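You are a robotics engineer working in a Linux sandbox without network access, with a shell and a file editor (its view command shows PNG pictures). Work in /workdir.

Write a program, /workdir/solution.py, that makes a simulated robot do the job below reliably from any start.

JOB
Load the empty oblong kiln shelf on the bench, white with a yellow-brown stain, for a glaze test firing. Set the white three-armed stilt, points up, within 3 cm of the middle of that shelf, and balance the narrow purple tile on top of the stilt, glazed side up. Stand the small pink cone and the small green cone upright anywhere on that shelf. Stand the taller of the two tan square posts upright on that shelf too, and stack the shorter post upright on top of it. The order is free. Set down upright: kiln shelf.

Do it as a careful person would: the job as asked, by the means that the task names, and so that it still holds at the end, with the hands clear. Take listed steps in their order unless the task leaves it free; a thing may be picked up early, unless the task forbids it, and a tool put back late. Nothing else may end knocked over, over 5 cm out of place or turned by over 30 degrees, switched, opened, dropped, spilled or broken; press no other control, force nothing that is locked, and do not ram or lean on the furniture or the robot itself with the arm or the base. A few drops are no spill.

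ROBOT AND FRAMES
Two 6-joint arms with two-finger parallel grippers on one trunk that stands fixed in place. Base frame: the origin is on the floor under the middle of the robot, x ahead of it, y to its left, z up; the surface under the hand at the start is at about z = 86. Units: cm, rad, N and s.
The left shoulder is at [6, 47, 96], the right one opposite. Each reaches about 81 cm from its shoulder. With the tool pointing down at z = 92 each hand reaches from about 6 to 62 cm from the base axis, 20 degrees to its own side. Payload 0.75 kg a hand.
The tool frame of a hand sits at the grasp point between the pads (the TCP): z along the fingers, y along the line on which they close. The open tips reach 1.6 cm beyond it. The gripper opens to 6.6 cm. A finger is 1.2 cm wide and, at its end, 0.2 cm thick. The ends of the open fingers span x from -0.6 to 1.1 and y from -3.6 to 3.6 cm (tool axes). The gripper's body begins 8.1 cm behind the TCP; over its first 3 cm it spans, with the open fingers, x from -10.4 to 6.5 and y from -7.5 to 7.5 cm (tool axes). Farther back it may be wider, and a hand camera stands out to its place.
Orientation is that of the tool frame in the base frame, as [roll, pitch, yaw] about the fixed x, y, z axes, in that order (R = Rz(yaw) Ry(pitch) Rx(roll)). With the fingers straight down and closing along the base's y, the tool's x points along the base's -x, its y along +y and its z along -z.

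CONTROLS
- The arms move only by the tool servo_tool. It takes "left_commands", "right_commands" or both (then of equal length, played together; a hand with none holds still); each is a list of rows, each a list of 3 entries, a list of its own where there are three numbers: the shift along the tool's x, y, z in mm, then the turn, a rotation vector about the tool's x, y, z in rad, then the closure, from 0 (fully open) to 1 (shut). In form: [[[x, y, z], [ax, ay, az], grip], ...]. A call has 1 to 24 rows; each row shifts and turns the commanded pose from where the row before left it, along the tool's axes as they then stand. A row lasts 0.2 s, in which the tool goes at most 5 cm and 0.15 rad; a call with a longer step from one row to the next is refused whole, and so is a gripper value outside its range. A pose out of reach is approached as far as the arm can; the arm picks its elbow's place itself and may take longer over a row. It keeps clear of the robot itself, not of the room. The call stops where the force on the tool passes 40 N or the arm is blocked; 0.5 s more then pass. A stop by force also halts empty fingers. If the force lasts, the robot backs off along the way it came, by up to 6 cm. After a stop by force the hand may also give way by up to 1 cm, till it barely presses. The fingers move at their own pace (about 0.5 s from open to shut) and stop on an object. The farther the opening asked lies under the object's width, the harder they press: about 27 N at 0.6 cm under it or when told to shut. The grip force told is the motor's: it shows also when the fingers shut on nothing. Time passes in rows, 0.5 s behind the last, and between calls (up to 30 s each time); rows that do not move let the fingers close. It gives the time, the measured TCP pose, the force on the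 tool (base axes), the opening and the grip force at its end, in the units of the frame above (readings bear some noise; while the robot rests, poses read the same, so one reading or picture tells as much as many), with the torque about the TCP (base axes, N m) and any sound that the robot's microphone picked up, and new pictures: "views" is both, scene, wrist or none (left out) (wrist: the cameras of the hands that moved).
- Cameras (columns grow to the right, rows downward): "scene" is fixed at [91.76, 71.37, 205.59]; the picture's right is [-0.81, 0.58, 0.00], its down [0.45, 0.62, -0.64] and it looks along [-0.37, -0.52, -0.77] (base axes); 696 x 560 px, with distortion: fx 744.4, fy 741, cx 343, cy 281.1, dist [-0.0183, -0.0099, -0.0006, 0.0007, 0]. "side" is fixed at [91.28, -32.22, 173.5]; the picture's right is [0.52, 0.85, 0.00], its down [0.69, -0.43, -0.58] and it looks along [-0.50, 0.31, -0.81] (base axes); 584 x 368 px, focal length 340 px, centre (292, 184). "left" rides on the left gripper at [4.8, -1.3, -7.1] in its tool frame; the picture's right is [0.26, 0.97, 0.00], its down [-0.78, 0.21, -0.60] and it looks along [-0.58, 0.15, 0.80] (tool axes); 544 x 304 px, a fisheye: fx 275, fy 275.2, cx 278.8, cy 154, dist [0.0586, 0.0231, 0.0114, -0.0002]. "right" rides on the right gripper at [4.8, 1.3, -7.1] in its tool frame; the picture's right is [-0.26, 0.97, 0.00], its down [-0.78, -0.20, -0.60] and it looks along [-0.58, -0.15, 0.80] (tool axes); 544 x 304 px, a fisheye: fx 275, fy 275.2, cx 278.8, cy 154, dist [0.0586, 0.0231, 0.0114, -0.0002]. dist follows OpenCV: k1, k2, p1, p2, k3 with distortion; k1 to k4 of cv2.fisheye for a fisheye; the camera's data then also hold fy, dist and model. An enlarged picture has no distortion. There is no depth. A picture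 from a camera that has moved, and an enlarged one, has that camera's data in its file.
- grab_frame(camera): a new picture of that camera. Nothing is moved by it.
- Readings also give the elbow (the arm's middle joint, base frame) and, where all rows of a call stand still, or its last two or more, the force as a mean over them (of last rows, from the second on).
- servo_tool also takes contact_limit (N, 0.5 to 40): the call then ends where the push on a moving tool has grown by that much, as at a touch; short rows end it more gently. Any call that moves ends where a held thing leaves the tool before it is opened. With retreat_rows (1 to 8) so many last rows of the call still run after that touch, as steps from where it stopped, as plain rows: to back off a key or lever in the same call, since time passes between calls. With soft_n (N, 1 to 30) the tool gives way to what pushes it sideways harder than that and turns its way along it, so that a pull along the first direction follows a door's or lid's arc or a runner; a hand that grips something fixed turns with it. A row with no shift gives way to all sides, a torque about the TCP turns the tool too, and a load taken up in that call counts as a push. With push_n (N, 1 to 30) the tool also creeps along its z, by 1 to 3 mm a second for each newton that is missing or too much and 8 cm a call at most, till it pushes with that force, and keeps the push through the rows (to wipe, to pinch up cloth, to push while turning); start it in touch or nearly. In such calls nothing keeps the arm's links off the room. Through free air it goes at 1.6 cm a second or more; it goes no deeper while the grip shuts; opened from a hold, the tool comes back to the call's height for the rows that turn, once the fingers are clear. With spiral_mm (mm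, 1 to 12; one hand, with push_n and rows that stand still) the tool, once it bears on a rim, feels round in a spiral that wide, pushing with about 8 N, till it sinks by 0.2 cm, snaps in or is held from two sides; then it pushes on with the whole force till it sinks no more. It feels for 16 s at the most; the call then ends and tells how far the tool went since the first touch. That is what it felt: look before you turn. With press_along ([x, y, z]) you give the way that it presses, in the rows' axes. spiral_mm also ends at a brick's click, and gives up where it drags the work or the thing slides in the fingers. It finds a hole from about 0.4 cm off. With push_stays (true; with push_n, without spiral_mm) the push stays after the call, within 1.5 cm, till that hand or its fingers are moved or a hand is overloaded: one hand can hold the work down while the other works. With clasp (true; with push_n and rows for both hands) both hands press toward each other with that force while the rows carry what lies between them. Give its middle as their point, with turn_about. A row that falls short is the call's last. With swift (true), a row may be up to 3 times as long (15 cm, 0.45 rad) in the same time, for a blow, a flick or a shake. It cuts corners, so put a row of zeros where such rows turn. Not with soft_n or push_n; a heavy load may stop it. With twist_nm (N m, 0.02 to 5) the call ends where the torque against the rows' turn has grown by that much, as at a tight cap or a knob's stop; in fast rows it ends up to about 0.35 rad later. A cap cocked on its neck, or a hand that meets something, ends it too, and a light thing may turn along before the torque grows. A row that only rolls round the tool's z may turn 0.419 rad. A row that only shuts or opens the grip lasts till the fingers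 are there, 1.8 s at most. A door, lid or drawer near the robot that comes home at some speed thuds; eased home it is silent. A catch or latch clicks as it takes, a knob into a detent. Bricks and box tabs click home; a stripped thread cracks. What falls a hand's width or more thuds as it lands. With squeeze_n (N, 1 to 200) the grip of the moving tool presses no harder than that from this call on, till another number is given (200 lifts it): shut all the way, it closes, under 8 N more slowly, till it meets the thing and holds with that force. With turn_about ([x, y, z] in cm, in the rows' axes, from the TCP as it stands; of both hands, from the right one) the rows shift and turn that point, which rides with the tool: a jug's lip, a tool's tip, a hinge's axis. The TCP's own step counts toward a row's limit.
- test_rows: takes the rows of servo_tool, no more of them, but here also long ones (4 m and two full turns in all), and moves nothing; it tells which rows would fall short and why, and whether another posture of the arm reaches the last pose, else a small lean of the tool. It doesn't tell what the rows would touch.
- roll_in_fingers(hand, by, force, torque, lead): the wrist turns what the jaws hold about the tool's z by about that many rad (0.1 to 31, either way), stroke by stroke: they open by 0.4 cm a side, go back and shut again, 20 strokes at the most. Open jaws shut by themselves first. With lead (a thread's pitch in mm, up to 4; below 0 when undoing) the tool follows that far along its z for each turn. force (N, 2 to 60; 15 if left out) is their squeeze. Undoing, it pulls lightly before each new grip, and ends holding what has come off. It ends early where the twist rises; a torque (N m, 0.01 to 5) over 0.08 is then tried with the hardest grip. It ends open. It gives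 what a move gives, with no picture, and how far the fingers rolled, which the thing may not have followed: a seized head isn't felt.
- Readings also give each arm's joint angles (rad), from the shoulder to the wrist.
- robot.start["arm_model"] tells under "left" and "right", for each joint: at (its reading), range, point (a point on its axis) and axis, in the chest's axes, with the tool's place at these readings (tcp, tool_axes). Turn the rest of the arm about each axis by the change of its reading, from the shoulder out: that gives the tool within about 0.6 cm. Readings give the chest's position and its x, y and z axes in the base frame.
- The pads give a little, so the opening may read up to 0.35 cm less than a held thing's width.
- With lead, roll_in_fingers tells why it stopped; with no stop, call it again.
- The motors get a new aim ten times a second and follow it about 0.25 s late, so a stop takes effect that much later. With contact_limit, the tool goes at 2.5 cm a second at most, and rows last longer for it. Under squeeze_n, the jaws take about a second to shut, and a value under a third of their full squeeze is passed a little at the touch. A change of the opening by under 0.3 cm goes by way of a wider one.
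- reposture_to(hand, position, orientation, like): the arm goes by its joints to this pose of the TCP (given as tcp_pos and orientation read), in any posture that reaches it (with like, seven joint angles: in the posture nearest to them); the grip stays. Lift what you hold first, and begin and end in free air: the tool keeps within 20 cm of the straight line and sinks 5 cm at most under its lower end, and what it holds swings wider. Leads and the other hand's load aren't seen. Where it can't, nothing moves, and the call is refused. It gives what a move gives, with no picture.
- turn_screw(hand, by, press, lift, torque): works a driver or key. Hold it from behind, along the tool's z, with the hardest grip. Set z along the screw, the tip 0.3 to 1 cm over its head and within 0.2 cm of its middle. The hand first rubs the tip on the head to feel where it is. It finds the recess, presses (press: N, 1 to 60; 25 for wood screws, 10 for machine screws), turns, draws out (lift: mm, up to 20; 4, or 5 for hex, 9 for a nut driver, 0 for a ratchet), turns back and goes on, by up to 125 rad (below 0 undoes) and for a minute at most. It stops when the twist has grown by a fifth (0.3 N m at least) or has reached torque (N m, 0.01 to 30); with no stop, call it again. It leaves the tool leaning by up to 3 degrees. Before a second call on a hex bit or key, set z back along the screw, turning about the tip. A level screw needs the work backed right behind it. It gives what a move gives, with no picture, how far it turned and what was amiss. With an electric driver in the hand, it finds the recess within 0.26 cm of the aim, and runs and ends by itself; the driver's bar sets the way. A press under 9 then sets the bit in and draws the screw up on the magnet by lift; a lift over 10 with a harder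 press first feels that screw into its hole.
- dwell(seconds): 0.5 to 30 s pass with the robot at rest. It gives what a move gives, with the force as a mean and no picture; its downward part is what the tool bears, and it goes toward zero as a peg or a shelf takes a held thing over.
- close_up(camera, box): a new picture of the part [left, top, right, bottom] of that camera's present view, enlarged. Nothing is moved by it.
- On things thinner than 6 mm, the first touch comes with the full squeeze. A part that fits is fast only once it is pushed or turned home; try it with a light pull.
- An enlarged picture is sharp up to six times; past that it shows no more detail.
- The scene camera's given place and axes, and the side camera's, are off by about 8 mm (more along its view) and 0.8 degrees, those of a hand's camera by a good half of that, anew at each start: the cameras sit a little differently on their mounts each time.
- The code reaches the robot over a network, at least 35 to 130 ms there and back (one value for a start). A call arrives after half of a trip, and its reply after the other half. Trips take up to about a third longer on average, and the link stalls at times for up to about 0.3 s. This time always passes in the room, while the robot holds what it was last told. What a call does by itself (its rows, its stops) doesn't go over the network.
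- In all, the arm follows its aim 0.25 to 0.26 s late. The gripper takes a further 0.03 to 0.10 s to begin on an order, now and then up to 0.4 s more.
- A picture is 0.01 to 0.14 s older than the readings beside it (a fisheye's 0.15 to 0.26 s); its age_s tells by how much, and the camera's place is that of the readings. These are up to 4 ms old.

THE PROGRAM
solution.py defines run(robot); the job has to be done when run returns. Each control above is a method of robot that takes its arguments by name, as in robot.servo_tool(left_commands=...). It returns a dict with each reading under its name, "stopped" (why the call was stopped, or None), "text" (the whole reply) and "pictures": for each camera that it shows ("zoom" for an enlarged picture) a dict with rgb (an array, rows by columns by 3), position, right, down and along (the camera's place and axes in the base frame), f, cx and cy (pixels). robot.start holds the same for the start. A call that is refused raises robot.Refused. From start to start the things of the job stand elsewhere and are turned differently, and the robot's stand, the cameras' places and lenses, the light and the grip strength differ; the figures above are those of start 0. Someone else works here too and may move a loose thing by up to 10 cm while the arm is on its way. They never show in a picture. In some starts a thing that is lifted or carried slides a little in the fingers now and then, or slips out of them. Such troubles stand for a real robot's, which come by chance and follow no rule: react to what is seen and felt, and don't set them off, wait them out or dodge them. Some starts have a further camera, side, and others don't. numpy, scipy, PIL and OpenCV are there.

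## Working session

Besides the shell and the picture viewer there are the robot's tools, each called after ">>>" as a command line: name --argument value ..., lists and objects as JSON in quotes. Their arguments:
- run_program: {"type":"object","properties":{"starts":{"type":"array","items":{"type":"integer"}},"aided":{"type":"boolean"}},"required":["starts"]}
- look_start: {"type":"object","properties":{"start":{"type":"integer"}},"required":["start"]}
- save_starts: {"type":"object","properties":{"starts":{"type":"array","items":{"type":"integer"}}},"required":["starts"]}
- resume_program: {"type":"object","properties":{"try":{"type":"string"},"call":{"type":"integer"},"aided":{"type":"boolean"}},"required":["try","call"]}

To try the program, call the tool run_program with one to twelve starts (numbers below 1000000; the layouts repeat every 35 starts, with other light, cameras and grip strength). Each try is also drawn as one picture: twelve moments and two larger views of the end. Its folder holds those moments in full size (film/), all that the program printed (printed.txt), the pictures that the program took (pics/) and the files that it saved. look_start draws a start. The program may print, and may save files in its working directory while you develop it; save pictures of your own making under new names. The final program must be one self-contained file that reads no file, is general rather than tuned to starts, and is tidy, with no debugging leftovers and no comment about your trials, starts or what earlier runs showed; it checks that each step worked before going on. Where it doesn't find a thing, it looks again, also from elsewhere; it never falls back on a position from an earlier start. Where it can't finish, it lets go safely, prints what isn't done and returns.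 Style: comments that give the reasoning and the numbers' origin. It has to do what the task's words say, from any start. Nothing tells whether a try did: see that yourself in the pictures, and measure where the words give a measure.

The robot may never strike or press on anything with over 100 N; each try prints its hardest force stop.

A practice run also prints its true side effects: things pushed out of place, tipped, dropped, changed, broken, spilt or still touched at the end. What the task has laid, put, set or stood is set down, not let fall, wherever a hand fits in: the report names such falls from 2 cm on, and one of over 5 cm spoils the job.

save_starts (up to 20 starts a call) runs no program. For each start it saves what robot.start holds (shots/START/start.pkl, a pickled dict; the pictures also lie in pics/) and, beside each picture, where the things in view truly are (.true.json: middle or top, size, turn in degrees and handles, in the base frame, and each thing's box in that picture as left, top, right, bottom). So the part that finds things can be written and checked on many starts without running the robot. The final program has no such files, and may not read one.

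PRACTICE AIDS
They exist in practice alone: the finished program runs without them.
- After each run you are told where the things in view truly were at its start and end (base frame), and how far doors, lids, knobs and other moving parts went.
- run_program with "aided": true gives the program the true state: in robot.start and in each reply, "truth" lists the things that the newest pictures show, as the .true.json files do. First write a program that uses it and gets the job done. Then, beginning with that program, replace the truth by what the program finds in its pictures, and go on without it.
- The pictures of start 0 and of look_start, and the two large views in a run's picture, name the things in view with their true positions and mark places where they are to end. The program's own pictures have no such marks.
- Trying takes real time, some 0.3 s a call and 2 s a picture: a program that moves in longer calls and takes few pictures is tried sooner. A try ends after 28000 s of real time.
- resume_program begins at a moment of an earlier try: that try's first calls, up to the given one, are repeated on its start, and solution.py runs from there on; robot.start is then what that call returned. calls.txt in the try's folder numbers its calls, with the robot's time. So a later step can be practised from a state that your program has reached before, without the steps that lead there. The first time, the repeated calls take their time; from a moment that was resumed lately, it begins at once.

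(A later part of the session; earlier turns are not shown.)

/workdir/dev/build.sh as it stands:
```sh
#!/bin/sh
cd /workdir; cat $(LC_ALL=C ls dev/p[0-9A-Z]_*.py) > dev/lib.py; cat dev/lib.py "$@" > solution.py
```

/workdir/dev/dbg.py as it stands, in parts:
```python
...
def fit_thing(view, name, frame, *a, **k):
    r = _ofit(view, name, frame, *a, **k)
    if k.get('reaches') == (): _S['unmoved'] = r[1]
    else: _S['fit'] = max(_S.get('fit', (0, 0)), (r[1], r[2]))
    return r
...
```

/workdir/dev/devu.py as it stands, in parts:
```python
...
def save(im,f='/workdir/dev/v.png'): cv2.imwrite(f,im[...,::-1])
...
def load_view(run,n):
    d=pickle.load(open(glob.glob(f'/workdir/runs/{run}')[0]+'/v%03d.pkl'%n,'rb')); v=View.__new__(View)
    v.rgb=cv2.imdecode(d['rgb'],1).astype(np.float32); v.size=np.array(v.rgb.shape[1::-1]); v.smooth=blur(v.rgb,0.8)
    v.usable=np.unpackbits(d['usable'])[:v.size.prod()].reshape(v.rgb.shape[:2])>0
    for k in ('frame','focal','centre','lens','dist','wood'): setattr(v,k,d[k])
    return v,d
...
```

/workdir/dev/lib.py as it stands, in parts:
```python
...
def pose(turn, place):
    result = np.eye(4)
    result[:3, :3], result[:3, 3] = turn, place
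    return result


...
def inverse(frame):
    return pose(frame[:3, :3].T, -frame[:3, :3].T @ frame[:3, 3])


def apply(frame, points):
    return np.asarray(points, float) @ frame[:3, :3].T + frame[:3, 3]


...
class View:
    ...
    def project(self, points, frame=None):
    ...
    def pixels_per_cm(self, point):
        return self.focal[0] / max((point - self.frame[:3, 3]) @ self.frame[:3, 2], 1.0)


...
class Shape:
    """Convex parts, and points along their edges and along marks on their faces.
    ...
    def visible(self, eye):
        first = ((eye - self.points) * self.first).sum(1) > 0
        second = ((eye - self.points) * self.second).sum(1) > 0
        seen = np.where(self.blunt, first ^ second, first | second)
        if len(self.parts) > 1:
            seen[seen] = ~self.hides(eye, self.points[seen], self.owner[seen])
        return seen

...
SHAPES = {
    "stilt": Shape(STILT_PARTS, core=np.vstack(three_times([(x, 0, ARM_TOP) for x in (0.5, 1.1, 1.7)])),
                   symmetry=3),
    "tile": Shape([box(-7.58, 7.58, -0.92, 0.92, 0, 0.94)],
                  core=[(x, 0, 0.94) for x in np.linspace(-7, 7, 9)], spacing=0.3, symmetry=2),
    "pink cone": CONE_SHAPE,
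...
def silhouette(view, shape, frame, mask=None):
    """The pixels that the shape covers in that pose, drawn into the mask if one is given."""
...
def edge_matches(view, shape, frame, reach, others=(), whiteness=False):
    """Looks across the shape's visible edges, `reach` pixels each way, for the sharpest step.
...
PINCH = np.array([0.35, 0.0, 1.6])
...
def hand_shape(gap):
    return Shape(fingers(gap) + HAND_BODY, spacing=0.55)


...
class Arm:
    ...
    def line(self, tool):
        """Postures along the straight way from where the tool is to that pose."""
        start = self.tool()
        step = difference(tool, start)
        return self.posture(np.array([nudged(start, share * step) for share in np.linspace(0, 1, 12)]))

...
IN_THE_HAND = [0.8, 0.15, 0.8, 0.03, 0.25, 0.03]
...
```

View /workdir/dev/v.png

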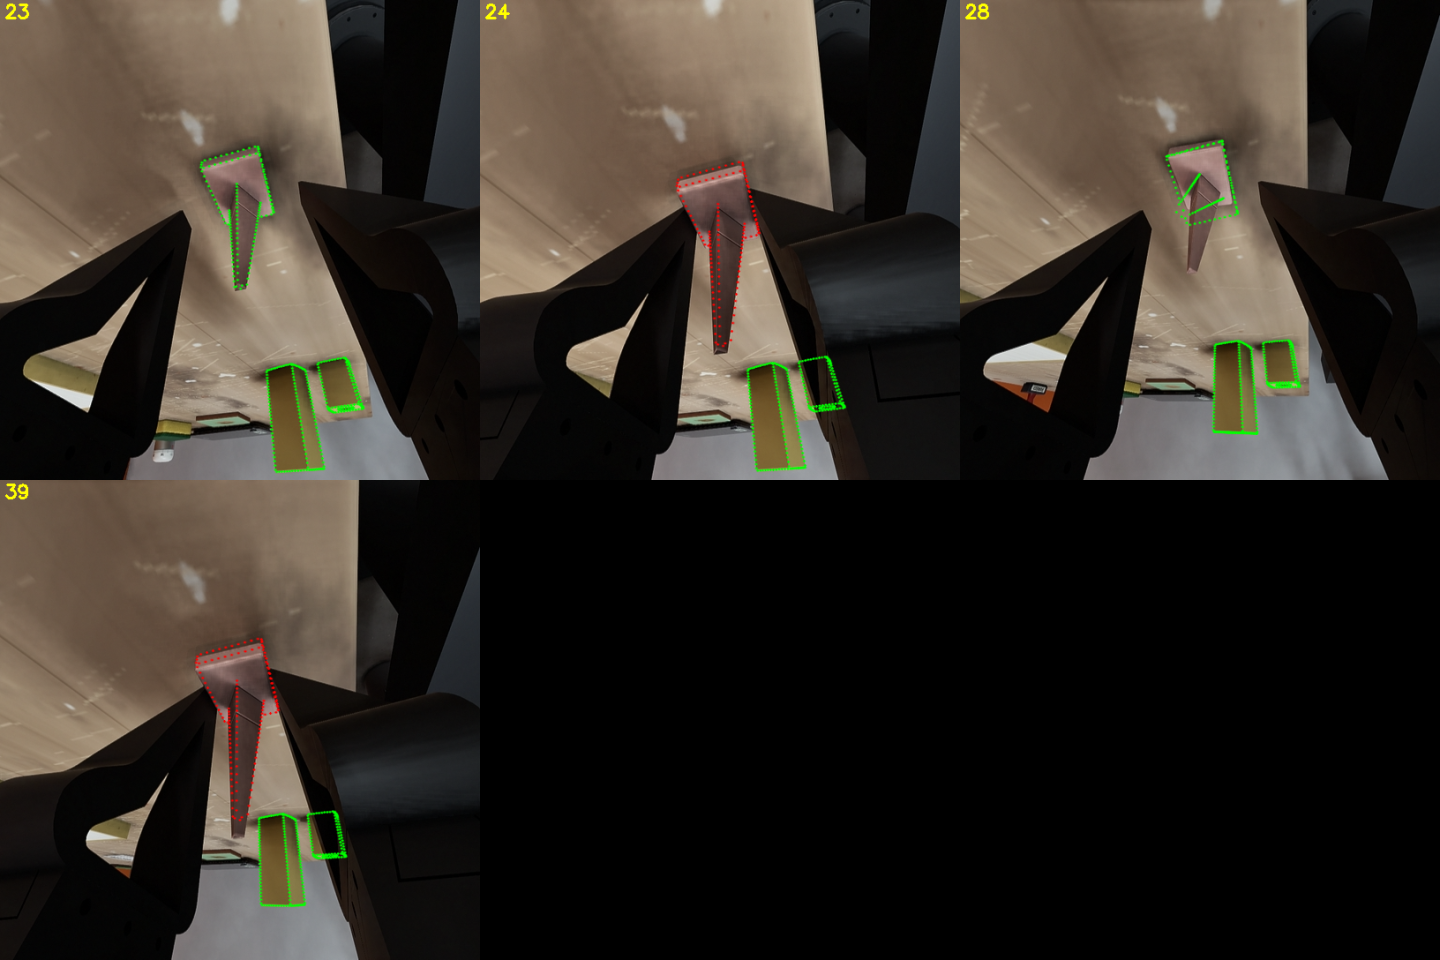

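```bash
cd /workdir && cat dev/slides.py; for d in runs/009_* runs/010_* runs/011_* runs/012_*; do awk -v d=$d '/PLAN (pink|green)/{for(i=1;i<=NF;i++) if($i=="lean"){l=$(i+1)}; n=$3; f=1; next} /PLAN/{f=0} f&&/  gap 0 ->/{g=$5} f&&/in hand/{print d, n, "lean",l, "gap",g, $0; f=0}' $d/log.txt; done | sed 's/runs\///; s/in hand//; s/  */ /g' | cut -c1-130
```

```text
import re,glob,sys,numpy as np
for f in sorted(sum((glob.glob(f'/workdir/runs/{a}*/log.txt') for a in sys.argv[1:]),[])):
    name=None;k=0;last=None
    for l in open(f):
        if 'PLAN' in l: name=l.split('PLAN')[1][:7];k=0
        m=re.search(r'look \w+ (v\d+)',l)
        if m: v=m[1]
        if 'in hand' in l:
            k+=1
            a,b=[np.array(x.split(),float) for x in re.findall(r'\[(.*?)\]',l)[:2]]
            if np.linalg.norm(a)>0.35 or np.linalg.norm(b)>5 or float(re.search(r'q(\d\.\d+)',l)[1])<0.6 and float(re.search(r' s(\d\.\d+)',l)[1])>0.3: print(f.split('/')[-2],v,name,k,l[17:150].rstrip())
009_start1 pink lean 10 gap 2.5 243.0 q0.99 s0.72 u0.49 [ 0.07 -0.08 -0.15] [-0.29 -1.68 -0.29] gap 2.5 (28.40 -15.67 87.39 y47 t1
009_start1 green lean 35 gap 2.46 308.2 q0.97 s0.63 u0.91 [-0.01 0.02 -0.06] [-0.04 0.62 0.43] gap 2.46 (35.12 -26.49 87.76 y-47 t
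009_start19 pink lean 0 gap 2.49 239.5 q0.86 s0.79 u0.60 [ 0.01 0.05 -0.18] [ 0.58 -0.51 0.44] gap 2.49 (24.86 19.34 87.31 y165)
009_start19 green lean 41 gap 2.46 309.4 q1.00 s0.78 u0.98 [-0.01 -0.05 0.03] [-0.53 -1.07 -0.6 ] gap 2.46 (36.17 -9.03 87.30 y81)
009_start26 pink lean 10 gap 2.5 238.1 q0.99 s0.66 u0.51 [ 0. -0.07 -0.17] [-0.39 -1.06 -0.77] gap 2.5 (29.33 -17.57 87.44 y29)
009_start26 green lean 35 gap 3.27 304.1 q0.94 s0.79 u0.89 [ 0.09 0. -0.11] [ 0.5 -1.65 -0.33] gap 3.27 (33.82 -33.56 87.42 y14 t1
009_start30 pink lean 20 gap 3.28 244.2 q0.99 s0.81 u0.95 [-0.01 0. -0.15] [-0.26 -1.82 -0.24] gap 3.28 (28.24 -9.85 87.46 y157 t1
009_start30 green lean 28 gap 2.5 304.7 q0.96 s0.72 u0.95 [-0.07 0.01 -0.12] [ 0.28 -3.01 0.95] gap 2.5 (26.26 -31.08 87.72 y107 t
009_start9 pink lean 10 gap 3.28 313.2 q0.99 s0.57 u0.90 [ 0. -0.08 -0.16] [ 2.05 -4.6 0.73] gap 3.28 (28.51 -19.90 87.51 y-54 t4.
009_start9 green lean 35 gap 3.28 378.7 q1.00 s0.54 u0.97 [ 0. 0.01 -0.12] [ 0.14 -1.26 -0.03] gap 3.28 (29.85 -45.20 87.54 y8 t1.
010_start105 pink lean 28 gap 3.26 120.1 q0.97 s0.79 u0.77 [ 0.08 -0.07 -0.11] [-0.3 0.28 -0.23] gap 3.26 (24.48 -21.58 87.87 y-86
010_start105 green lean 35 gap 2.43 191.8 q0.96 s0.55 u0.35 [ 0.23 -0.07 -0.34] [-1.43 5.19 -0.21] gap 2.43 (29.00 -22.04 87.77 y-
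010_start142 pink lean 10 gap 2.5 257.3 q0.92 s0.45 u0.91 [-0.01 0.03 -0.52] [ 5.07 -24.12 -0.75] gap 2.5 (28.71 -22.90 87.86 y-95
010_start179 pink lean 20 gap 2.49 264.6 q0.99 s0.74 u0.68 [-0.01 -0.07 -0.08] [-0.28 -2.09 -0.11] gap 2.49 (34.03 3.74 87.53 y61 
010_start179 green lean 41 gap 3.27 335.4 q0.95 s0.79 u0.83 [ 0.05 -0.02 -0.11] [ 0.45 -2.03 0.99] gap 3.27 (38.26 -14.08 87.53 y-
010_start290 pink lean 10 gap 2.54 324.3 q0.80 s0.82 u0.54 [-0.1 -0.05 -0.21] [-5.14 -8.16 3.21] gap 2.54 (24.16 -6.84 87.48 y109 
010_start290 green lean 28 gap 2.49 390.1 q0.92 s0.74 u0.88 [ 0.11 -0.01 -0.14] [-0.79 4.97 0.11] gap 2.49 (29.96 -25.22 87.51 y14
010_start327 pink lean 0 gap 2.48 232.1 q0.97 s0.78 u0.74 [ 0.05 0.07 -0.16] [ 0.57 -0.47 -0.66] gap 2.48 (25.88 -28.30 87.59 y-92
010_start327 green lean 20 gap 2.45 294.1 q1.00 s0.58 u0.96 [ 0.02 -0.04 -0.08] [ 0. -0.96 -0.24] gap 2.45 (34.74 -24.54 87.27 y-3
010_start401 pink lean 35 gap 2.5 115.5 q0.99 s0.77 u0.67 [ 0.06 -0.06 -0.12] [-0.16 -1.15 0.28] gap 2.5 (40.33 -29.61 87.78 y73 t
010_start401 green lean 41 gap 2.47 193.8 q0.99 s0.65 u0.74 [-0.05 0.06 -0.07] [1.33 0.08 0.63] gap 2.47 (35.84 -42.55 87.73 y42 t
010_start438 pink lean 20 gap 2.51 254.0 q0.98 s0.81 u0.81 [ 0.01 0.07 -0.09] [ 0.45 -1.33 -0.02] gap 2.51 (28.36 -13.59 87.76 y-1
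010_start438 green lean 41 gap 2.49 316.2 q0.99 s0.76 u0.79 [-0.01 -0.04 -0.12] [-0.41 -0.57 0.3 ] gap 2.49 (45.55 -24.69 87.55 y-
011_start142 pink lean 10 gap 2.45 241.6 q0.89 s0.45 u1.00 [ 0.05 0.02 -0.48] [ 5.15 -24.14 -0.49] gap 2.45 (28.60 -22.98 87.72 y-
011_start216 pink lean 35 gap 2.49 245.3 q0.98 s0.18 u0.98 [-0. -0. -0.] [0. 0. 0.] gap 2.49 (24.20 -4.83 87.26 y173)
011_start216 green lean 46 gap 3.31 316.3 q0.76 s0.16 u0.76 [-0. -0. -0.] [0. 0. 0.] gap 3.31 (39.87 -23.21 87.22 y-151)
011_start290 pink lean 10 gap 2.51 246.0 q0.95 s0.73 u0.48 [-0.05 -0.13 -0.15] [ 0.44 0.23 -0.87] gap 2.51 (23.98 -6.61 87.62 y113
011_start290 green lean 28 gap 2.48 316.6 q0.92 s0.74 u0.90 [ 0.15 0.03 -0.17] [-0.48 5.25 -0.21] gap 2.48 (30.01 -25.15 87.49 y14
011_start364 pink lean 10 gap 2.45 243.2 q0.99 s0.83 u0.98 [ 0.02 0.03 -0.08] [-0.83 -0.17 -0.13] gap 2.45 (29.94 -7.02 87.40 y-84
011_start401 pink lean 35 gap 2.48 250.4 q0.98 s0.77 u1.00 [ 0.04 0.02 -0.07] [-0.08 -1.12 -0.27] gap 2.48 (40.14 -29.82 87.30 y73
011_start401 green lean 41 gap 2.49 319.9 q0.99 s0.62 u0.96 [ 0.07 0.03 -0.14] [0.59 2.33 0.42] gap 2.49 (35.52 -42.56 87.47 y43 t
012_start105 pink lean 28 gap 3.26 316.2 q0.96 s0.79 u0.89 [ 0.02 0.06 -0.2 ] [-0.21 0.78 -0.15] gap 3.26 (24.41 -21.67 87.92 y-86
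012_start105 green lean 35 gap 2.45 376.2 q0.99 s0.63 u0.90 [ 0.05 0.05 -0.19] [0.83 0.97 0.62] gap 2.45 (29.25 -22.30 87.90 y-26 
012_start142 pink lean 10 gap 2.5 247.5 q0.93 s0.45 u0.85 [-0.05 -0.04 -0.51] [ 5.43 -25.68 -0.57] gap 2.5 (28.84 -22.92 88.13 y-9
012_start142 pink lean 10 gap 2.5 401.2 q0.96 s0.44 u0.65 [ 0.05 -0. -0.71] [ 4.96 -24.09 0.67] gap 2.5 (28.93 -22.59 88.23 y-92 t
012_start142 pink lean 20 gap 2.49 446.2 q1.00 s0.31 u0.97 [-0.09 -0.03 -0. ] [-0.41 -2.44 0.21] gap 2.49 (29.06 -22.34 87.62 y-94
012_start142 green lean 28 gap 2.48 503.1 q0.99 s0.32 u0.99 [-0. 0. -0.] [0. 0. 0.] gap 2.48 (33.68 -40.54 87.64 y86)
012_start216 pink lean 35 gap 2.48 288.2 q0.99 s0.25 u1.00 [-0. 0. -0.] [0. 0. 0.] gap 2.48 (25.75 -11.64 87.60 y166)
012_start216 green lean 41 gap 3.26 353.5 q0.98 s0.21 u0.85 [-0. 0. 0.] [0. 0. 0.] gap 3.26 (40.07 -23.43 87.57 y-151)
012_start253 pink lean 28 gap 2.48 234.4 q0.88 s0.36 u0.54 [ 0.28 -0.1 -0.18] [-1.35 10.85 0.79] gap 2.48 (30.06 -17.44 87.66 y-27
012_start253 green lean 46 gap 3.26 301.1 q0.91 s0.65 u0.78 [ 0.14 -0.01 -0.22] [ 0.4 -2.02 -0.07] gap 3.26 (35.25 -29.25 87.81 y-
012_start364 pink lean 10 gap 2.48 275.0 q0.98 s0.84 u0.99 [ 0. -0. 0.] [0. 0. 0.] gap 2.48 (29.97 -6.87 87.67 y-84)
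012_start364 green lean 28 gap 2.49 329.1 q0.96 s0.69 u0.87 [ 0.05 -0.04 0.03] [-0.76 1.3 0.11] gap 2.49 (34.89 -26.93 87.78 y-28 
```

```bash
cd /workdir && sed -n 118,127p runs/012_start142/calls.txt | cut -c1-200; grep -h -A8 "PLAN pink" runs/009_start*/log.txt | grep TRUTH | head; grep -h "TRUTH.*cone" runs/009_start*/log.txt | awk '{print $0}' | cut -c1-100 | head -60
```

```text
118 238.3 s servo_tool
119 238.4 s close_up
120 242.0 s servo_tool
121 243.2 s servo_tool
122 244.7 s servo_tool
123 246.7 s servo_tool
124 247.5 s servo_tool
125 247.5 s close_up
126 252.2 s servo_tool
127 253.6 s servo_tool
   0.0       TRUTH pink cone [ 28.7 -15.6  87.1] y47.0 t0 foot 86.0
   0.0       TRUTH green cone [ 35.7 -26.4  87.1] y-45.0 t0 foot 86.0
 242.2       TRUTH pink cone [ 28.8 -15.6  88.4] y47.0 t1 foot 87.2
 248.1       TRUTH pink cone [45.2 -7.8 91. ] y45.0 t2 foot 89.8
 251.5       TRUTH pink cone [45.1 -8.1 90. ] y45.0 t2 foot 88.9
 253.8       TRUTH pink cone [45.2 -8.1 90.7] y45.0 t1 foot 89.6
 255.6       TRUTH pink cone [45.4 -7.9 90.8] y45.0 t0 foot 89.6
 256.8       TRUTH pink cone [45.3 -7.8 90.2] y45.0 t0 foot 89.1
 257.9       TRUTH pink cone [45.2 -7.9 89.7] y45.0 t1 foot 88.6
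 259.7       TRUTH pink cone [45.2 -7.8 89.3] y45.0 t1 foot 88.2
 306.3       TRUTH green cone [ 35.2 -26.4  88.5] y-46.0 t1 foot 87.4
 307.4       TRUTH green cone [ 35.5 -26.4  88.8] y-46.0 t0 foot 87.7
 314.4       TRUTH green cone [ 52.  -22.1  88.7] y-1.0 t0 foot 87.6
 319.3       TRUTH green cone [57.6 -6.1 90.8] y45.0 t0 foot 89.7
 322.7       TRUTH green cone [57.4 -5.7 90.5] y46.0 t1 foot 89.4
 325.0       TRUTH green cone [57.2 -5.6 90.5] y47.0 t1 foot 89.3
 327.7       TRUTH green cone [57.3 -6.  89.7] y46.0 t1 foot 88.6
 328.9       TRUTH green cone [57.4 -6.  89.9] y46.0 t1 foot 88.7
 330.0       TRUTH green cone [57.4 -5.8 90. ] y46.0 t2 foot 88.9
 331.2       TRUTH green cone [57.5 -5.8 89.8] y46.0 t2 foot 88.7
 333.1       TRUTH green cone [57.5 -5.5 89.5] y47.0 t2 foot 88.3
 335.4       TRUTH green cone [57.5 -5.6 89.3] y47.0 t2 foot 88.2
   0.0       TRUTH pink cone [25.1 15.6 87.1] y167.0 t0 foot 86.0
   0.0       TRUTH green cone [ 37.  -12.4  87.1] y82.0 t0 foot 86.0
 238.8       TRUTH pink cone [25.1 15.6 88.3] y167.0 t0 foot 87.2
 244.8       TRUTH pink cone [44.  23.  90.3] y167.0 t0 foot 89.2
 248.9       TRUTH pink cone [51.6 42.1 91.6] y166.0 t0 foot 90.5
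 252.9       TRUTH pink cone [51.9 42.2 91. ] y168.0 t0 foot 89.9
 254.0       TRUTH pink cone [51.7 42.3 90.5] y168.0 t1 foot 89.4
 255.8       TRUTH pink cone [51.4 42.3 89.6] y168.0 t2 foot 88.4
 258.1       TRUTH pink cone [51.4 42.5 89.4] y168.0 t2 foot 88.3
 260.9       TRUTH pink cone [51.8 42.3 89.4] y168.0 t1 foot 88.2
 307.5       TRUTH green cone [ 36.8 -12.1  87.4] y83.0 t2 foot 86.2
 308.6       TRUTH green cone [ 36.9 -12.4  88.3] y83.0 t1 foot 87.2
 315.7       TRUTH green cone [54.8  5.8 91.1] y121.0 t1 foot 90.0
 320.1       TRUTH green cone [55.3  5.8 90.9] y122.0 t5 foot 89.7
 323.6       TRUTH green cone [55.   5.8 90.9] y121.0 t5 foot 89.6
 325.4       TRUTH green cone [55.2  5.5 90.8] y121.0 t6 foot 89.5
 326.5       TRUTH green cone [55.2  5.6 90.2] y121.0 t6 foot 88.9
 327.7       TRUTH green cone [55.1  5.6 89.8] y121.0 t5 foot 88.5
 328.9       TRUTH green cone [55.1  5.7 89.6] y121.0 t5 foot 88.3
 330.4       TRUTH green cone [55.1  5.7 89.4] y121.0 t5 foot 88.2
 331.6       TRUTH green cone [55.3  5.7 89.5] y122.0 t5 foot 88.2
 334.1       TRUTH green cone [55.3  5.6 89.3] y121.0 t0 foot 88.2
   0.0       TRUTH pink cone [ 27.9 -19.2  87.1] y29.0 t0 foot 86.0
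   0.0       TRUTH green cone [ 32.8 -35.2  87.1] y15.0 t0 foot 86.0
 237.1       TRUTH pink cone [ 27.9 -19.3  88.4] y29.0 t1 foot 87.3
 242.2       TRUTH pink cone [ 41.8 -22.1  88.6] y30.0 t1 foot 87.5
 245.4       TRUTH pink cone [ 54.6 -24.5  90.8] y30.0 t1 foot 89.7
 249.5       TRUTH pink cone [ 54.4 -24.9  90.3] y30.0 t0 foot 89.2
 250.7       TRUTH pink cone [ 54.5 -25.   90.6] y30.0 t0 foot 89.5
 251.9       TRUTH pink cone [ 54.5 -25.   90.8] y30.0 t1 foot 89.7
 253.7       TRUTH pink cone [ 54.6 -25.   90.5] y30.0 t1 foot 89.3
 254.9       TRUTH pink cone [ 54.5 -25.   90. ] y30.0 t1 foot 88.8
 257.2       TRUTH pink cone [ 54.4 -24.8  89.7] y30.0 t1 foot 88.6
 259.0       TRUTH pink cone [ 54.4 -24.7  89.3] y30.0 t1 foot 88.2
 303.4       TRUTH green cone [ 32.7 -35.3  88.5] y15.0 t0 foot 87.4
 309.7       TRUTH green cone [ 52.7 -36.9  88.7] y-23.0 t1 foot 87.6
 314.1       TRUTH green cone [ 66.9 -23.7  91. ] y-59.0 t2 foot 89.9
 318.1       TRUTH green cone [ 66.8 -23.6  89.7] y-58.0 t1 foot 88.6
```

```bash
cd /workdir && cp solution.py keep/solution_012.py && cat > solution.py <<'EOF'
def run(robot):
    r = robot.grab_frame(camera="right")
    print(r["right_tcp_pos"] if "right_tcp_pos" in r else None)
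    for t in r.get("truth") or []:
        if "cone" in t["name"]: print(t)
    r = robot.grab_frame(camera="scene")
    for t in r.get("truth") or []:
        if "firing cone" == t["name"]: print(t)
EOF
```

```text
(no output)
```

>>> resume_program --try "012_start142" --call 124 --aided true

```text
start 142: the program ran to its end; ended at 247 s after 2 calls; force stops 0; side effects: cone is still touched; picture: runs/013_start142/film.png
truly, at the start (base frame, cm): kiln stilt middle [28.7, -5.3, 87.2], turned 61.0 degrees; half kiln shelf top [67.6, -21.7, 88.2], turned 88.0 degrees; liner tile middle [39.4, -28.8, 86.5], turned -140.0 degrees; firing cone middle [28.0, -21.2, 87.1], turned -97.0 degrees; guard cone middle [32.7, -39.1, 87.1], turned 85.0 degrees; kiln post middle [33.8, 8.9, 91.1], turned -164.0 degrees; short kiln post middle [27.3, 9.6, 88.5], turned -85.0 degrees; guard cone tip middle [32.7, -39.0, 89.5], turned to 0.0 degrees (shut 0.0, open 95.0); firing cone tip middle [27.9, -21.3, 89.5], turned to 0.0 degrees (shut 0.0, open 95.0); kitchen scale tare button middle [54.4, 49.5, 87.9], slid to -0.0 (shut 0.0, open 0.2); square tile middle [57.0, 37.0, 86.5], turned -96.0 degrees; kitchen scale middle [63.0, 55.0, 86.9], turned -90.0 degrees; sponge middle [71.0, 35.0, 87.6]; half kiln shelf middle [67.6, -21.7, 87.1], turned 88.0 degrees
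truly, at the end (base frame, cm): kiln stilt middle [68.1, -22.0, 89.4], turned -31.0 degrees; half kiln shelf top [67.6, -21.7, 88.2], turned 88.0 degrees; liner tile middle [67.4, -21.1, 89.9], turned 0.0 degrees; firing cone middle [28.1, -21.2, 88.7], turned -97.0 degrees; guard cone middle [32.7, -39.1, 87.1], turned 85.0 degrees; kiln post middle [33.8, 8.9, 91.1], turned -164.0 degrees; short kiln post middle [27.3, 9.6, 88.5], turned -85.0 degrees; firing cone tip middle [28.1, -21.3, 91.2], turned to 0.0 degrees (shut 0.0, open 95.0); guard cone tip middle [32.7, -39.0, 89.5], turned to 0.0 degrees (shut 0.0, open 95.0); half kiln shelf middle [67.6, -21.7, 87.1], turned 88.0 degrees
truly, parts that move: guard cone tip turns from 0 (shut) to 95 (open) degrees: 0 at the start, 0 to 0 on the way, 0 at the end; firing cone tip turns from 0 (shut) to 95 (open) degrees: 0 at the start, 0 to 0 on the way, 0 at the end; kitchen scale tare button slides from 0 (shut) to 2 (open) mm: -0 at the start, -0 to -0 on the way, -0 at the end
None
{'name': 'firing cone', 'centre': [28.1, -21.2, 88.7], 'size': [3.4, 2.6, 2.2], 'yaw': -97.0, 'tilt': 0, 'foot_top_z': [87.6, 89.8]}
{'name': 'guard cone', 'centre': [32.7, -39.1, 87.1], 'size': [3.4, 2.6, 2.2], 'yaw': 85.0, 'tilt': 0, 'foot_top_z': [86.0, 88.2]}
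{'name': 'firing cone tip', 'centre': [28.1, -21.3, 91.1], 'moves': 'turns', 'axis': [0.99, -0.12, 0.0], 'pivot': [28.1, -21.1, 89.8], 'now': 0.0, 'shut_open': [0.0, 95.0]}
{'name': 'guard cone tip', 'centre': [32.7, -39.0, 89.5], 'moves': 'turns', 'axis': [-1.0, 0.09, 0.0], 'pivot': [32.7, -39.2, 88.2], 'now': 0.0, 'shut_open': [0.0, 95.0]}
{'name': 'firing cone', 'centre': [28.1, -21.2, 88.7], 'size': [3.4, 2.6, 2.2], 'yaw': -97.0, 'tilt': 0, 'foot_top_z': [87.6, 89.9]}
```

```bash
cd /workdir && sh dev/build.sh dev/dbg.py && cat dev/devu.py && cat > dev/an28.py <<'EOF'
from devu import *
v,d=load_view('012_start142',24)
name,fr,tool=d['held']
axes=tool@pose(np.eye(3),PINCH)
f=fit_thing(v,name,fr,(),IN_THE_HAND,axes); print(f.quality,f.share)
ims=[]
for F in (fr,f.frame):
    im=(255*(v.rgb/255)**0.6).astype(np.uint8).copy(); im[~v.usable]=im[~v.usable]//2+np.array([0,0,60],np.uint8)
    x0,y0=200,170;Z=4
    im=cv2.resize(im[y0:y0+250,x0:x0+140],None,fx=Z,fy=Z,interpolation=cv2.INTER_CUBIC)
    sh=SHAPES[name]; scale=v.pixels_per_cm(apply(F,sh.middle))
    m=edge_matches(v,sh,F,0.6*scale if F is fr else 0.2*scale)
    for q in v.project(apply(F,sh.points[sh.visible(apply(inverse(F),v.frame[:3,3]))])): cv2.circle(im,(int((q[0]-x0+.5)*Z),int((q[1]-y0+.5)*Z)),2,(255,0,0),-1)
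    for p,q in zip(v.project(apply(F,m[0])),m[2]): cv2.line(im,(int((p[0]-x0+.5)*Z),int((p[1]-y0+.5)*Z)),(int((q[0]-x0+.5)*Z),int((q[1]-y0+.5)*Z)),(0,255,0),1)
    ims.append(im)
save(np.hstack(ims))
EOF
cd dev && OMP_NUM_THREADS=1 timeout 100 python an28.py
```

```text
import sys; sys.path.insert(0,'/workdir/dev')
from lib import *
import pickle,time,json,glob
np.set_printoptions(precision=2,suppress=True,linewidth=170)
NAMES={'kiln stilt':'stilt','liner tile':'tile','firing cone':'pink cone','guard cone':'green cone','kiln post':'tall post','short kiln post':'short post'}
def truth_poses(things):
    o={}
    for t in things:
        if t['name']=='half kiln shelf' and 'top' in t: o['shelf']=flat_pose(*t['top'][:2],86,t['yaw']*DEG)
        if t['name'] in NAMES:
            F=flat_pose(*t['centre'][:2],t['foot_top_z'][0],t['yaw']*DEG)
            if t['name']=='kiln stilt': F=F@flat_pose(-0.59,0,0,0)
            o[NAMES[t['name']]]=F
    return o
def shot(s):
    d=pickle.load(open(f'/workdir/shots/{s}/start.pkl','rb')); tt=[]
    for f in glob.glob(f'/workdir/shots/{s}/pics/*.true.json'): tt+=json.load(open(f))['things']
    return d,truth_poses(tt)
def draw(view,shape,frame,im,col=(0,255,0)):
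    p=view.project(apply(frame,shape.points[shape.visible(apply(inverse(frame),view.frame[:3,3]))]))
    for q in p.clip(-1e4,1e4): cv2.circle(im,(int(q[0]*8),int(q[1]*8)),6,col,-1,cv2.LINE_AA,3)
def u8(v): return np.ascontiguousarray(v.rgb.clip(0,255).astype(np.uint8))
def save(im,f='/workdir/dev/v.png'): cv2.imwrite(f,im[...,::-1])
def sheet(ims,n):
    ims=list(ims)+[np.zeros_like(ims[0])]*(-len(ims)%n)
    return np.vstack([np.hstack(ims[i:i+n]) for i in range(0,len(ims),n)])
SETS=(5,7,11,19,20,21,29,31,32)
def load_set(s):
    D=pickle.load(open(f'/workdir/dev/set{s}.pkl','rb'))
    for v in [D['scene'],D['whole']]+D['wrist']: v.rgb=v.rgb.astype(np.float32); v.smooth=blur(v.rgb,0.8); v.wood=wood_tone(v) if v.shows(v.project(plane_grid(26,50,-60,60,86,0.7))).sum()>50 else None
    return D
def load_view(run,n):
    d=pickle.load(open(glob.glob(f'/workdir/runs/{run}')[0]+'/v%03d.pkl'%n,'rb')); v=View.__new__(View)
    v.rgb=cv2.imdecode(d['rgb'],1).astype(np.float32); v.size=np.array(v.rgb.shape[1::-1]); v.smooth=blur(v.rgb,0.8)
    v.usable=np.unpackbits(d['usable'])[:v.size.prod()].reshape(v.rgb.shape[:2])>0
    for k in ('frame','focal','centre','lens','dist','wood'): setattr(v,k,d[k])
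    return v,d
def overlay(run,n):
    v,d=load_view(run,n); im=u8(v)
    for k,f in d['things'].items(): draw(v,SHAPES[k],f,im)
    if d['held']: draw(v,SHAPES[d['held'][0]],d['held'][1],im,(255,0,0))
    cv2.putText(im,str(n),(5,20),0,0.7,(255,255,0),2); return im
def load_pic(path):
    d=json.load(open(path+'.json')); d['rgb']=cv2.imread(path+'.png')[...,::-1].copy(); return d
0.933102684917485 0.453125
```

View /workdir/dev/v.png

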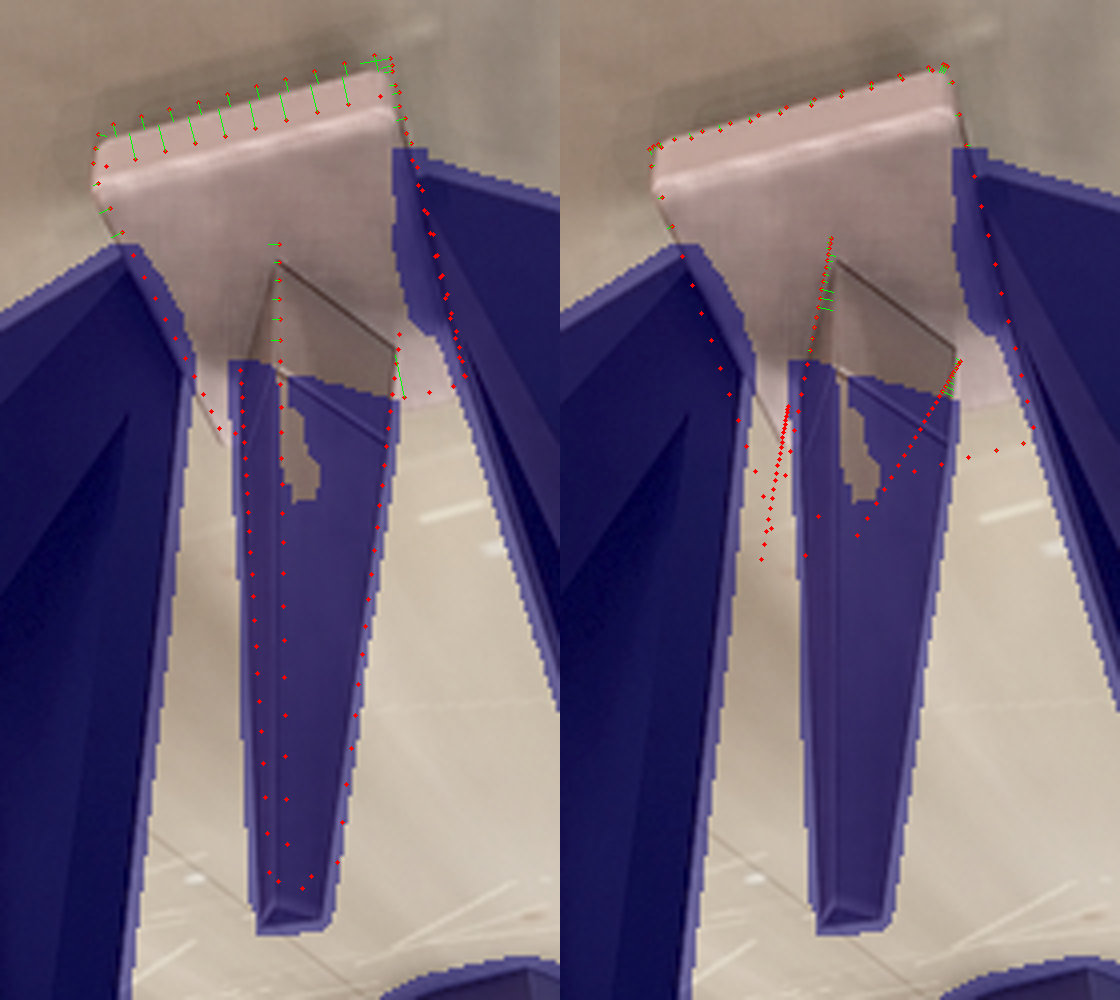

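```bash
cd /workdir/dev && cat > an28.py <<'EOF'
from devu import *
ims=[]
for run,n,gap in (('012_start142',24,2.5),('012_start142',23,5.0),('012_start142',3,6.6)):
    v,d=load_view(run,n)
    if d['held']: tool=d['held'][2]; mount=inverse(tool)@v.frame; print(mount)
    v.frame=mount
    im=(255*(v.rgb/255)**0.5).astype(np.uint8).copy()
    cols=[(255,0,0),(255,0,0),(0,255,0),(0,0,255),(255,255,0),(0,255,255)]
    for part,c in zip(hand_shape(gap).parts,cols):
        m=silhouette(v,Shape([part]),np.eye(4))
        cs,_=cv2.findContours(m,cv2.RETR_LIST,cv2.CHAIN_APPROX_SIMPLE); cv2.drawContours(im,cs,-1,c,1)
    ims.append(im)
save(np.hstack(ims))
EOF
OMP_NUM_THREADS=1 timeout 100 python an28.py
```

```text
[[-0.25 -0.78 -0.58  4.95]
 [ 0.97 -0.2  -0.15  1.62]
 [ 0.   -0.6   0.8  -7.47]
 [ 0.    0.    0.    1.  ]]
```

View /workdir/dev/v.png

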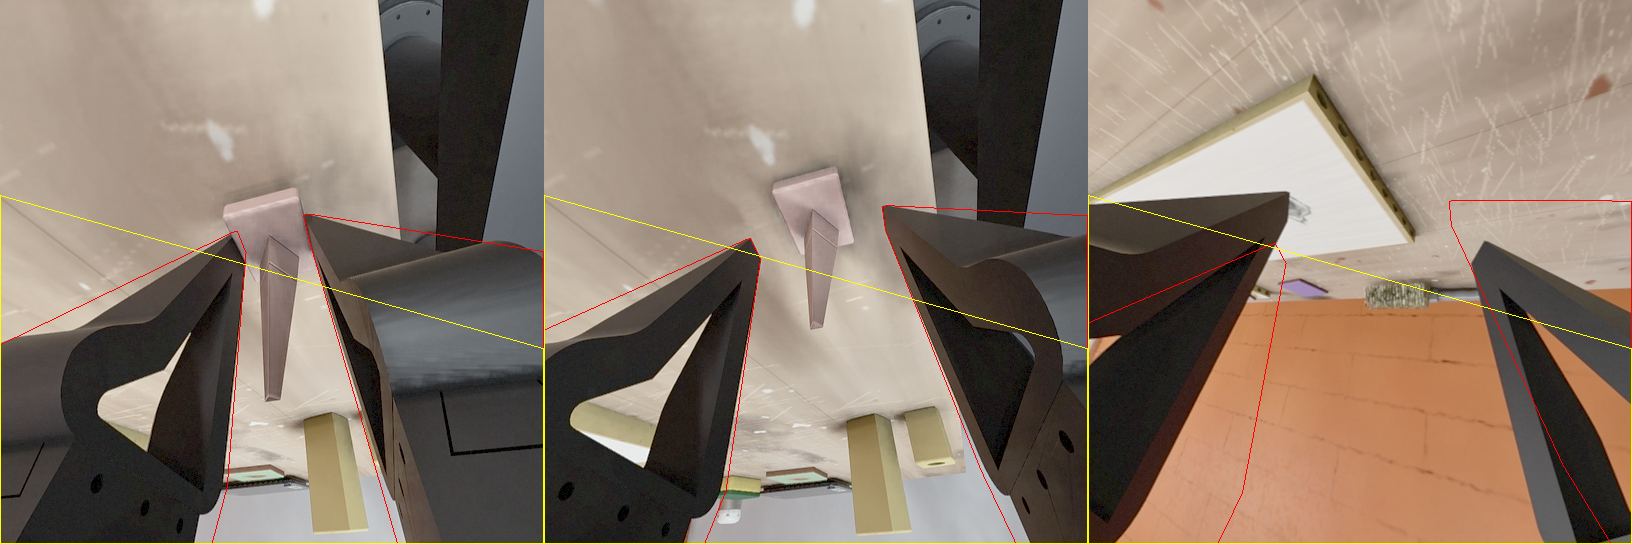

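```bash
cd /workdir && sed -n 110,142p runs/012_start364/log.txt | cut -c1-190; echo ...; sed -n 172,215p runs/012_start364/log.txt | cut -c1-190
```

```text
 307.2 PLAN green cone 2.3 0s right (34.72 -26.86 86.00 y-27) -> (60.65 -17.49 88.20 y30) lean 28 at [0.   0.   0.43] c145
 307.2   gap 5.0 -> 4.99 c145
 314.9   look right v031 c149 was off [-0.02  0.08  0.01] [ 0.1   0.27 -0.12] deg sd 0.02 
 314.9    check green cone True q0.99 s1.00 [0.02 0.04 0.  ] [-0.    0.   -0.74] 
 314.9   move right [ 32.93 -25.87  94.65] first None miss [ 0.12 -0.07  0.02] 0.8 deg calls 0 lead [0. 0. 0. 0. 0. 0.]
 319.4   move right [ 34.36 -26.62  88.17] first [ 0.15 -0.09 -0.02] miss [ 0.15 -0.09 -0.02] 0.5 deg calls 1 lead [0. 0. 0. 0. 0. 0.]
 320.2   look right v032 c152 was off [ 0.02 -0.01  0.01] [-0.04 -0.   -0.  ] deg sd 0.02 
 320.2    check green cone True q1.00 s1.00 [ 0.04 -0.04 -0.  ] [-0.   0.  -0.8] 
 324.9   move right [ 34.79 -26.86  86.43] first [0.2  0.03 0.09] miss [-0.07  0.09  0.08] 0.4 deg calls 2 lead [-1. -1.  1. -8. -5. 11.]
 326.3   gap 0 -> 2.49 c155
 328.3   move right [ 34.86 -26.95  88.15] first [-0.1   0.05  0.03] miss [-0.1   0.05  0.03] 0.4 deg calls 1 lead [-1. -0.  0. -4. -3.  6.]
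 329.1   look right v033 c158 was off [0.03 0.03 0.02] [ 0.01  0.1  -0.05] deg sd 0.02 
 329.1    in hand q0.96 s0.69 u0.87 [ 0.05 -0.04  0.03] [-0.76  1.3   0.11] gap 2.49 (34.89 -26.93 87.78 y-28 t1.3)
 329.1  replan green cone 1.4 0s right False -> (60.65 -17.49 88.20 y30) lean 29 at [ 0.14 -0.01  0.4 ] c158
 333.2   CALL 159 servo_tool stopped in row 11 (right hand): the force on the tool passed its limit at 40 N (the readings are from after the stop); the commanded pose is now the measured one
 333.2 TROUBLE stopped in row 11 (right hand): the force on the tool passed its limit at 40 N (the readings are from after the stop); the commanded pose is now the measured one c159
 337.6   move right [ 45.35 -29.96  88.47] first [-0.14 -0.1  -1.53] miss [ 0.01 -0.09 -0.8 ] 0.8 deg calls 2 lead [-4. 14.  1.  6. -5. -3.]
 338.4   sync right c163 [  1. -17.  -6.   1.  -0.  -2.]
 339.2   look right v034 c165 was off [-0.01  0.01  0.03] [ 0.17 -0.15 -0.27] deg sd 0.03 
 339.2    in hand q0.91 s0.67 u0.37 [ 0.34 -0.08 -0.7 ] [-1.57  9.89  0.73] gap 2.52 (44.55 -29.89 89.43 y-6 t12.1)
 339.2  replan green cone 1.6 0s right False -> (62.40 -17.50 88.20 y30) lean 39 at [0.85 0.05 0.07] c165
 345.2   follow right 11.0 miss [0.02 0.12 0.47] q [ 0.48  0.65  1.25 -0.03  0.6  -0.03]
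 346.0   look right v035 c168 was off [-0.11 -0.02  0.06] [0.14 0.17 0.3 ] deg sd 0.04 
 346.0    in hand q0.92 s0.66 u0.93 [0. 0. 0.] [0. 0. 0.] gap 2.5 (62.35 -17.63 89.61 y30)
 348.4   move right [ 63.1  -17.04  90.07] first None miss [-0.09  0.05  0.21] 0.2 deg calls 1 lead [-2.  7.  0.  3. -2. -1.]
 353.8   move right [ 63.1  -17.04  88.77] first [-0.05  0.04 -0.25] miss [-0.06 -0.07 -0.15] 0.3 deg calls 4 lead [-1. 11. -1.  6.  6. -6.]
 357.4   move right [ 63.1  -17.04  88.21] first None miss [-0.2  -0.07 -0.45] 0.8 deg calls 3 lead [ 1. 15.  9. -6. -1.  5.]
 358.8   gap 5.0 -> 4.92 c177
 362.8   move right [ 61.01 -19.05  96.85] first [0.12 0.06 0.77] miss [0.12 0.06 0.77] 0.8 deg calls 1 lead [ 1.  8.  5. -3. -0.  3.]
 363.6   look right v036 c180 was off [ 0.02 -0.01 -0.02] [-0.   -0.06  0.06] deg sd 0.02 
 363.6    check green cone True q0.99 s1.00 [0.12 0.05 0.  ] [ 0.   -0.   -1.16] 
 373.2   scene v037 c183
 373.2 PLAN tall post 1.1 1s left (26.57 32.80 86.00 y6) -> (48.76 21.13 88.20 y-30) lean 10 at [0.   0.   6.15] c183
...
 444.0   move left [35.44 34.95 94.01] first None miss [0.23 0.14 0.  ] 0.3 deg calls 0 lead [-0.  0. -0. -0.  0. -0.]
 448.6   move left [35.61 34.68 90.31] first [0.13 0.16 0.09] miss [0.13 0.16 0.09] 0.3 deg calls 1 lead [-0.  0. -0. -0.  0. -0.]
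 449.4   look left v045 c218 was off [0.02 0.01 0.01] [ 0.   -0.04 -0.02] deg sd 0.01 
 449.4    check short post True q1.00 s0.50 [-0.01 -0.01 -0.  ] [ 0.    0.   -0.12] 
 456.0   move left [35.69 34.54 88.51] first [0.11 0.12 0.09] miss [ 0.04 -0.05 -0.09] 0.2 deg calls 3 lead [-5. -1. -2. -2.  3. -0.]
 457.9   gap 0 -> 3.71 c222
 459.9   move left [35.65 34.59 90.41] first [ 0.2  -0.08  0.13] miss [ 0.2  -0.08  0.13] 0.3 deg calls 1 lead [-3. -1. -1. -1.  2. -0.]
 460.7   look left v046 c225 was off [ 0.   -0.   -0.01] [-0.01  0.07  0.  ] deg sd 0.01 
 460.7    in hand q1.00 s0.34 u0.97 [-0.08  0.    0.02] [-0.29 -0.14 -0.21] gap 3.71 (35.44 34.56 87.68 y33)
 460.7  replan short post 2.1 1s left False -> (48.67 21.08 98.35 y60) lean 10 at [-0.01  0.14  2.61] c225
 471.3   follow left 11.0 miss [0.08 0.08 0.  ] q [0.65 0.23 1.29 0.   1.44 0.07]
 472.1   look left v047 c229 was off [-0.06  0.    0.01] [ 0.01 -0.04  0.06] deg sd 0.03 
 472.1    search tall post (45.70 17.19 88.20 y58) 4.1s
 472.1    check tall post True q0.54 s0.46 [-2.98 -3.89  0.  ] [ 0.    0.   87.56] 
 472.1 TROUBLE the tall post is not where it was c229
 480.7   look left v048 c232 was off [-0.02  0.03 -0.01] [-0.01 -0.03  0.01] deg sd 0.03 
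 480.7    check tall post True q0.70 s0.48 [ 0.11 -0.03 -0.  ] [ 0.   -0.   -0.23] 
 480.7    in hand q0.99 s0.63 u0.43 [ 1.15 -0.01  1.86] [ 0.48 -0.17  2.04] gap 3.72 (42.65 19.53 99.42 y55)
 480.7  replan short post 2.2 0s left False -> (45.81 17.16 98.35 y58) lean 10 at [ 0.03 -0.67  4.64] c232
 485.9   follow left 11.0 miss [0.32 0.23 0.  ] q [ 0.66  0.4   0.96 -0.01  1.6   0.12]
 486.7   look left v049 c235 was off [-0.   -0.02  0.02] [ 0.02  0.04 -0.01] deg sd 0.03 
 486.7    search tall post (48.66 21.04 88.20 y60) 3.4s
 486.7    check tall post True q0.00 s0.69 [ 2.85  3.88 -0.  ] [0.   0.   1.99] 
 486.7 TROUBLE the tall post is not where it was c235
 494.4   look left v050 c238 was off [ 0.03 -0.02 -0.02] [0.02 0.04 0.02] deg sd 0.03 
 494.4    check tall post True q0.98 s0.67 [ 0. -0. -0.] [0.   0.   0.09] 
 494.4    in hand q1.00 s0.64 u0.99 [-0.  0. -0.] [0. 0. 0.] gap 3.72 (45.49 16.86 101.38 y57)
 494.4  replan short post 5.5 0s left False -> (48.67 21.04 98.35 y60) lean 10 at [ 0.03 -0.67  4.64] c238
 498.7   follow left 11.0 miss [0.13 0.13 0.18] q [0.56 0.41 0.95 0.01 1.6  0.06]
 499.5   look left v051 c241 was off [ 0.02 -0.02  0.  ] [-0.02  0.03 -0.02] deg sd 0.04 
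 499.5    check tall post True q1.00 s0.66 [0. 0. 0.] [-0.   -0.    0.07] 
 499.5    in hand q1.00 s0.69 u1.00 [-0.  0. -0.] [0. 0. 0.] gap 3.72 (48.51 20.85 101.16 y60)
 502.8   move left [ 49.27  20.73 105.99] first None miss [0.1  0.09 0.26] 0.1 deg calls 1 lead [-0. -0. -0. -0.  0. -0.]
 504.6   move left [ 49.27  20.73 104.59] first [0.13 0.1  0.08] miss [0.13 0.1  0.08] 0.3 deg calls 1 lead [-0. -0. -0. -0.  0. -0.]
 505.4   look left v052 c245 was off [ 0.02 -0.01  0.  ] [0.05 0.04 0.  ] deg sd 0.04 
 505.4    check tall post True q0.97 s0.64 [ 0.   -0.01  0.  ] [ 0.   -0.   -0.11] 
 505.4    in hand q0.99 s0.69 u0.99 [-0.  0. -0.] [0. 0. 0.] gap 3.72 (48.45 20.92 99.89 y60)
 508.8   move left [ 49.27  20.72 104.59] first None miss [0.06 0.17 0.03] 0.2 deg calls 1 lead [-0. -0. -0. -0.  0. -0.]
 510.6   move left [ 49.27  20.72 103.49] first [0.16 0.05 0.06] miss [0.16 0.05 0.06] 0.2 deg calls 1 lead [-0. -0. -0. -0.  0. -0.]
 513.6   move left [ 49.27  20.72 102.93] first [ 0.14  0.08 -0.08] miss [-0.03 -0.   -0.08] 0.6 deg calls 2 lead [-2.  1. -1.  0. -1. -3.]
 515.5   gap 6.2 -> 6.2 c250
 518.5   move left [ 48.91  20.95 108.5 ] first [ 0.21  0.09 -0.04] miss [ 0.21  0.09 -0.04] 0.3 deg calls 1 lead [-1.  1. -0.  0. -0. -2.]
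 519.3   look left v053 c253 was off [-0.03  0.06  0.02] [-0.13 -0.07 -0.02] deg sd 0.03 
 519.3    check short post True q0.96 s0.86 [-0.2  -0.04  0.12] [-0.98  1.71  0.95] 
```

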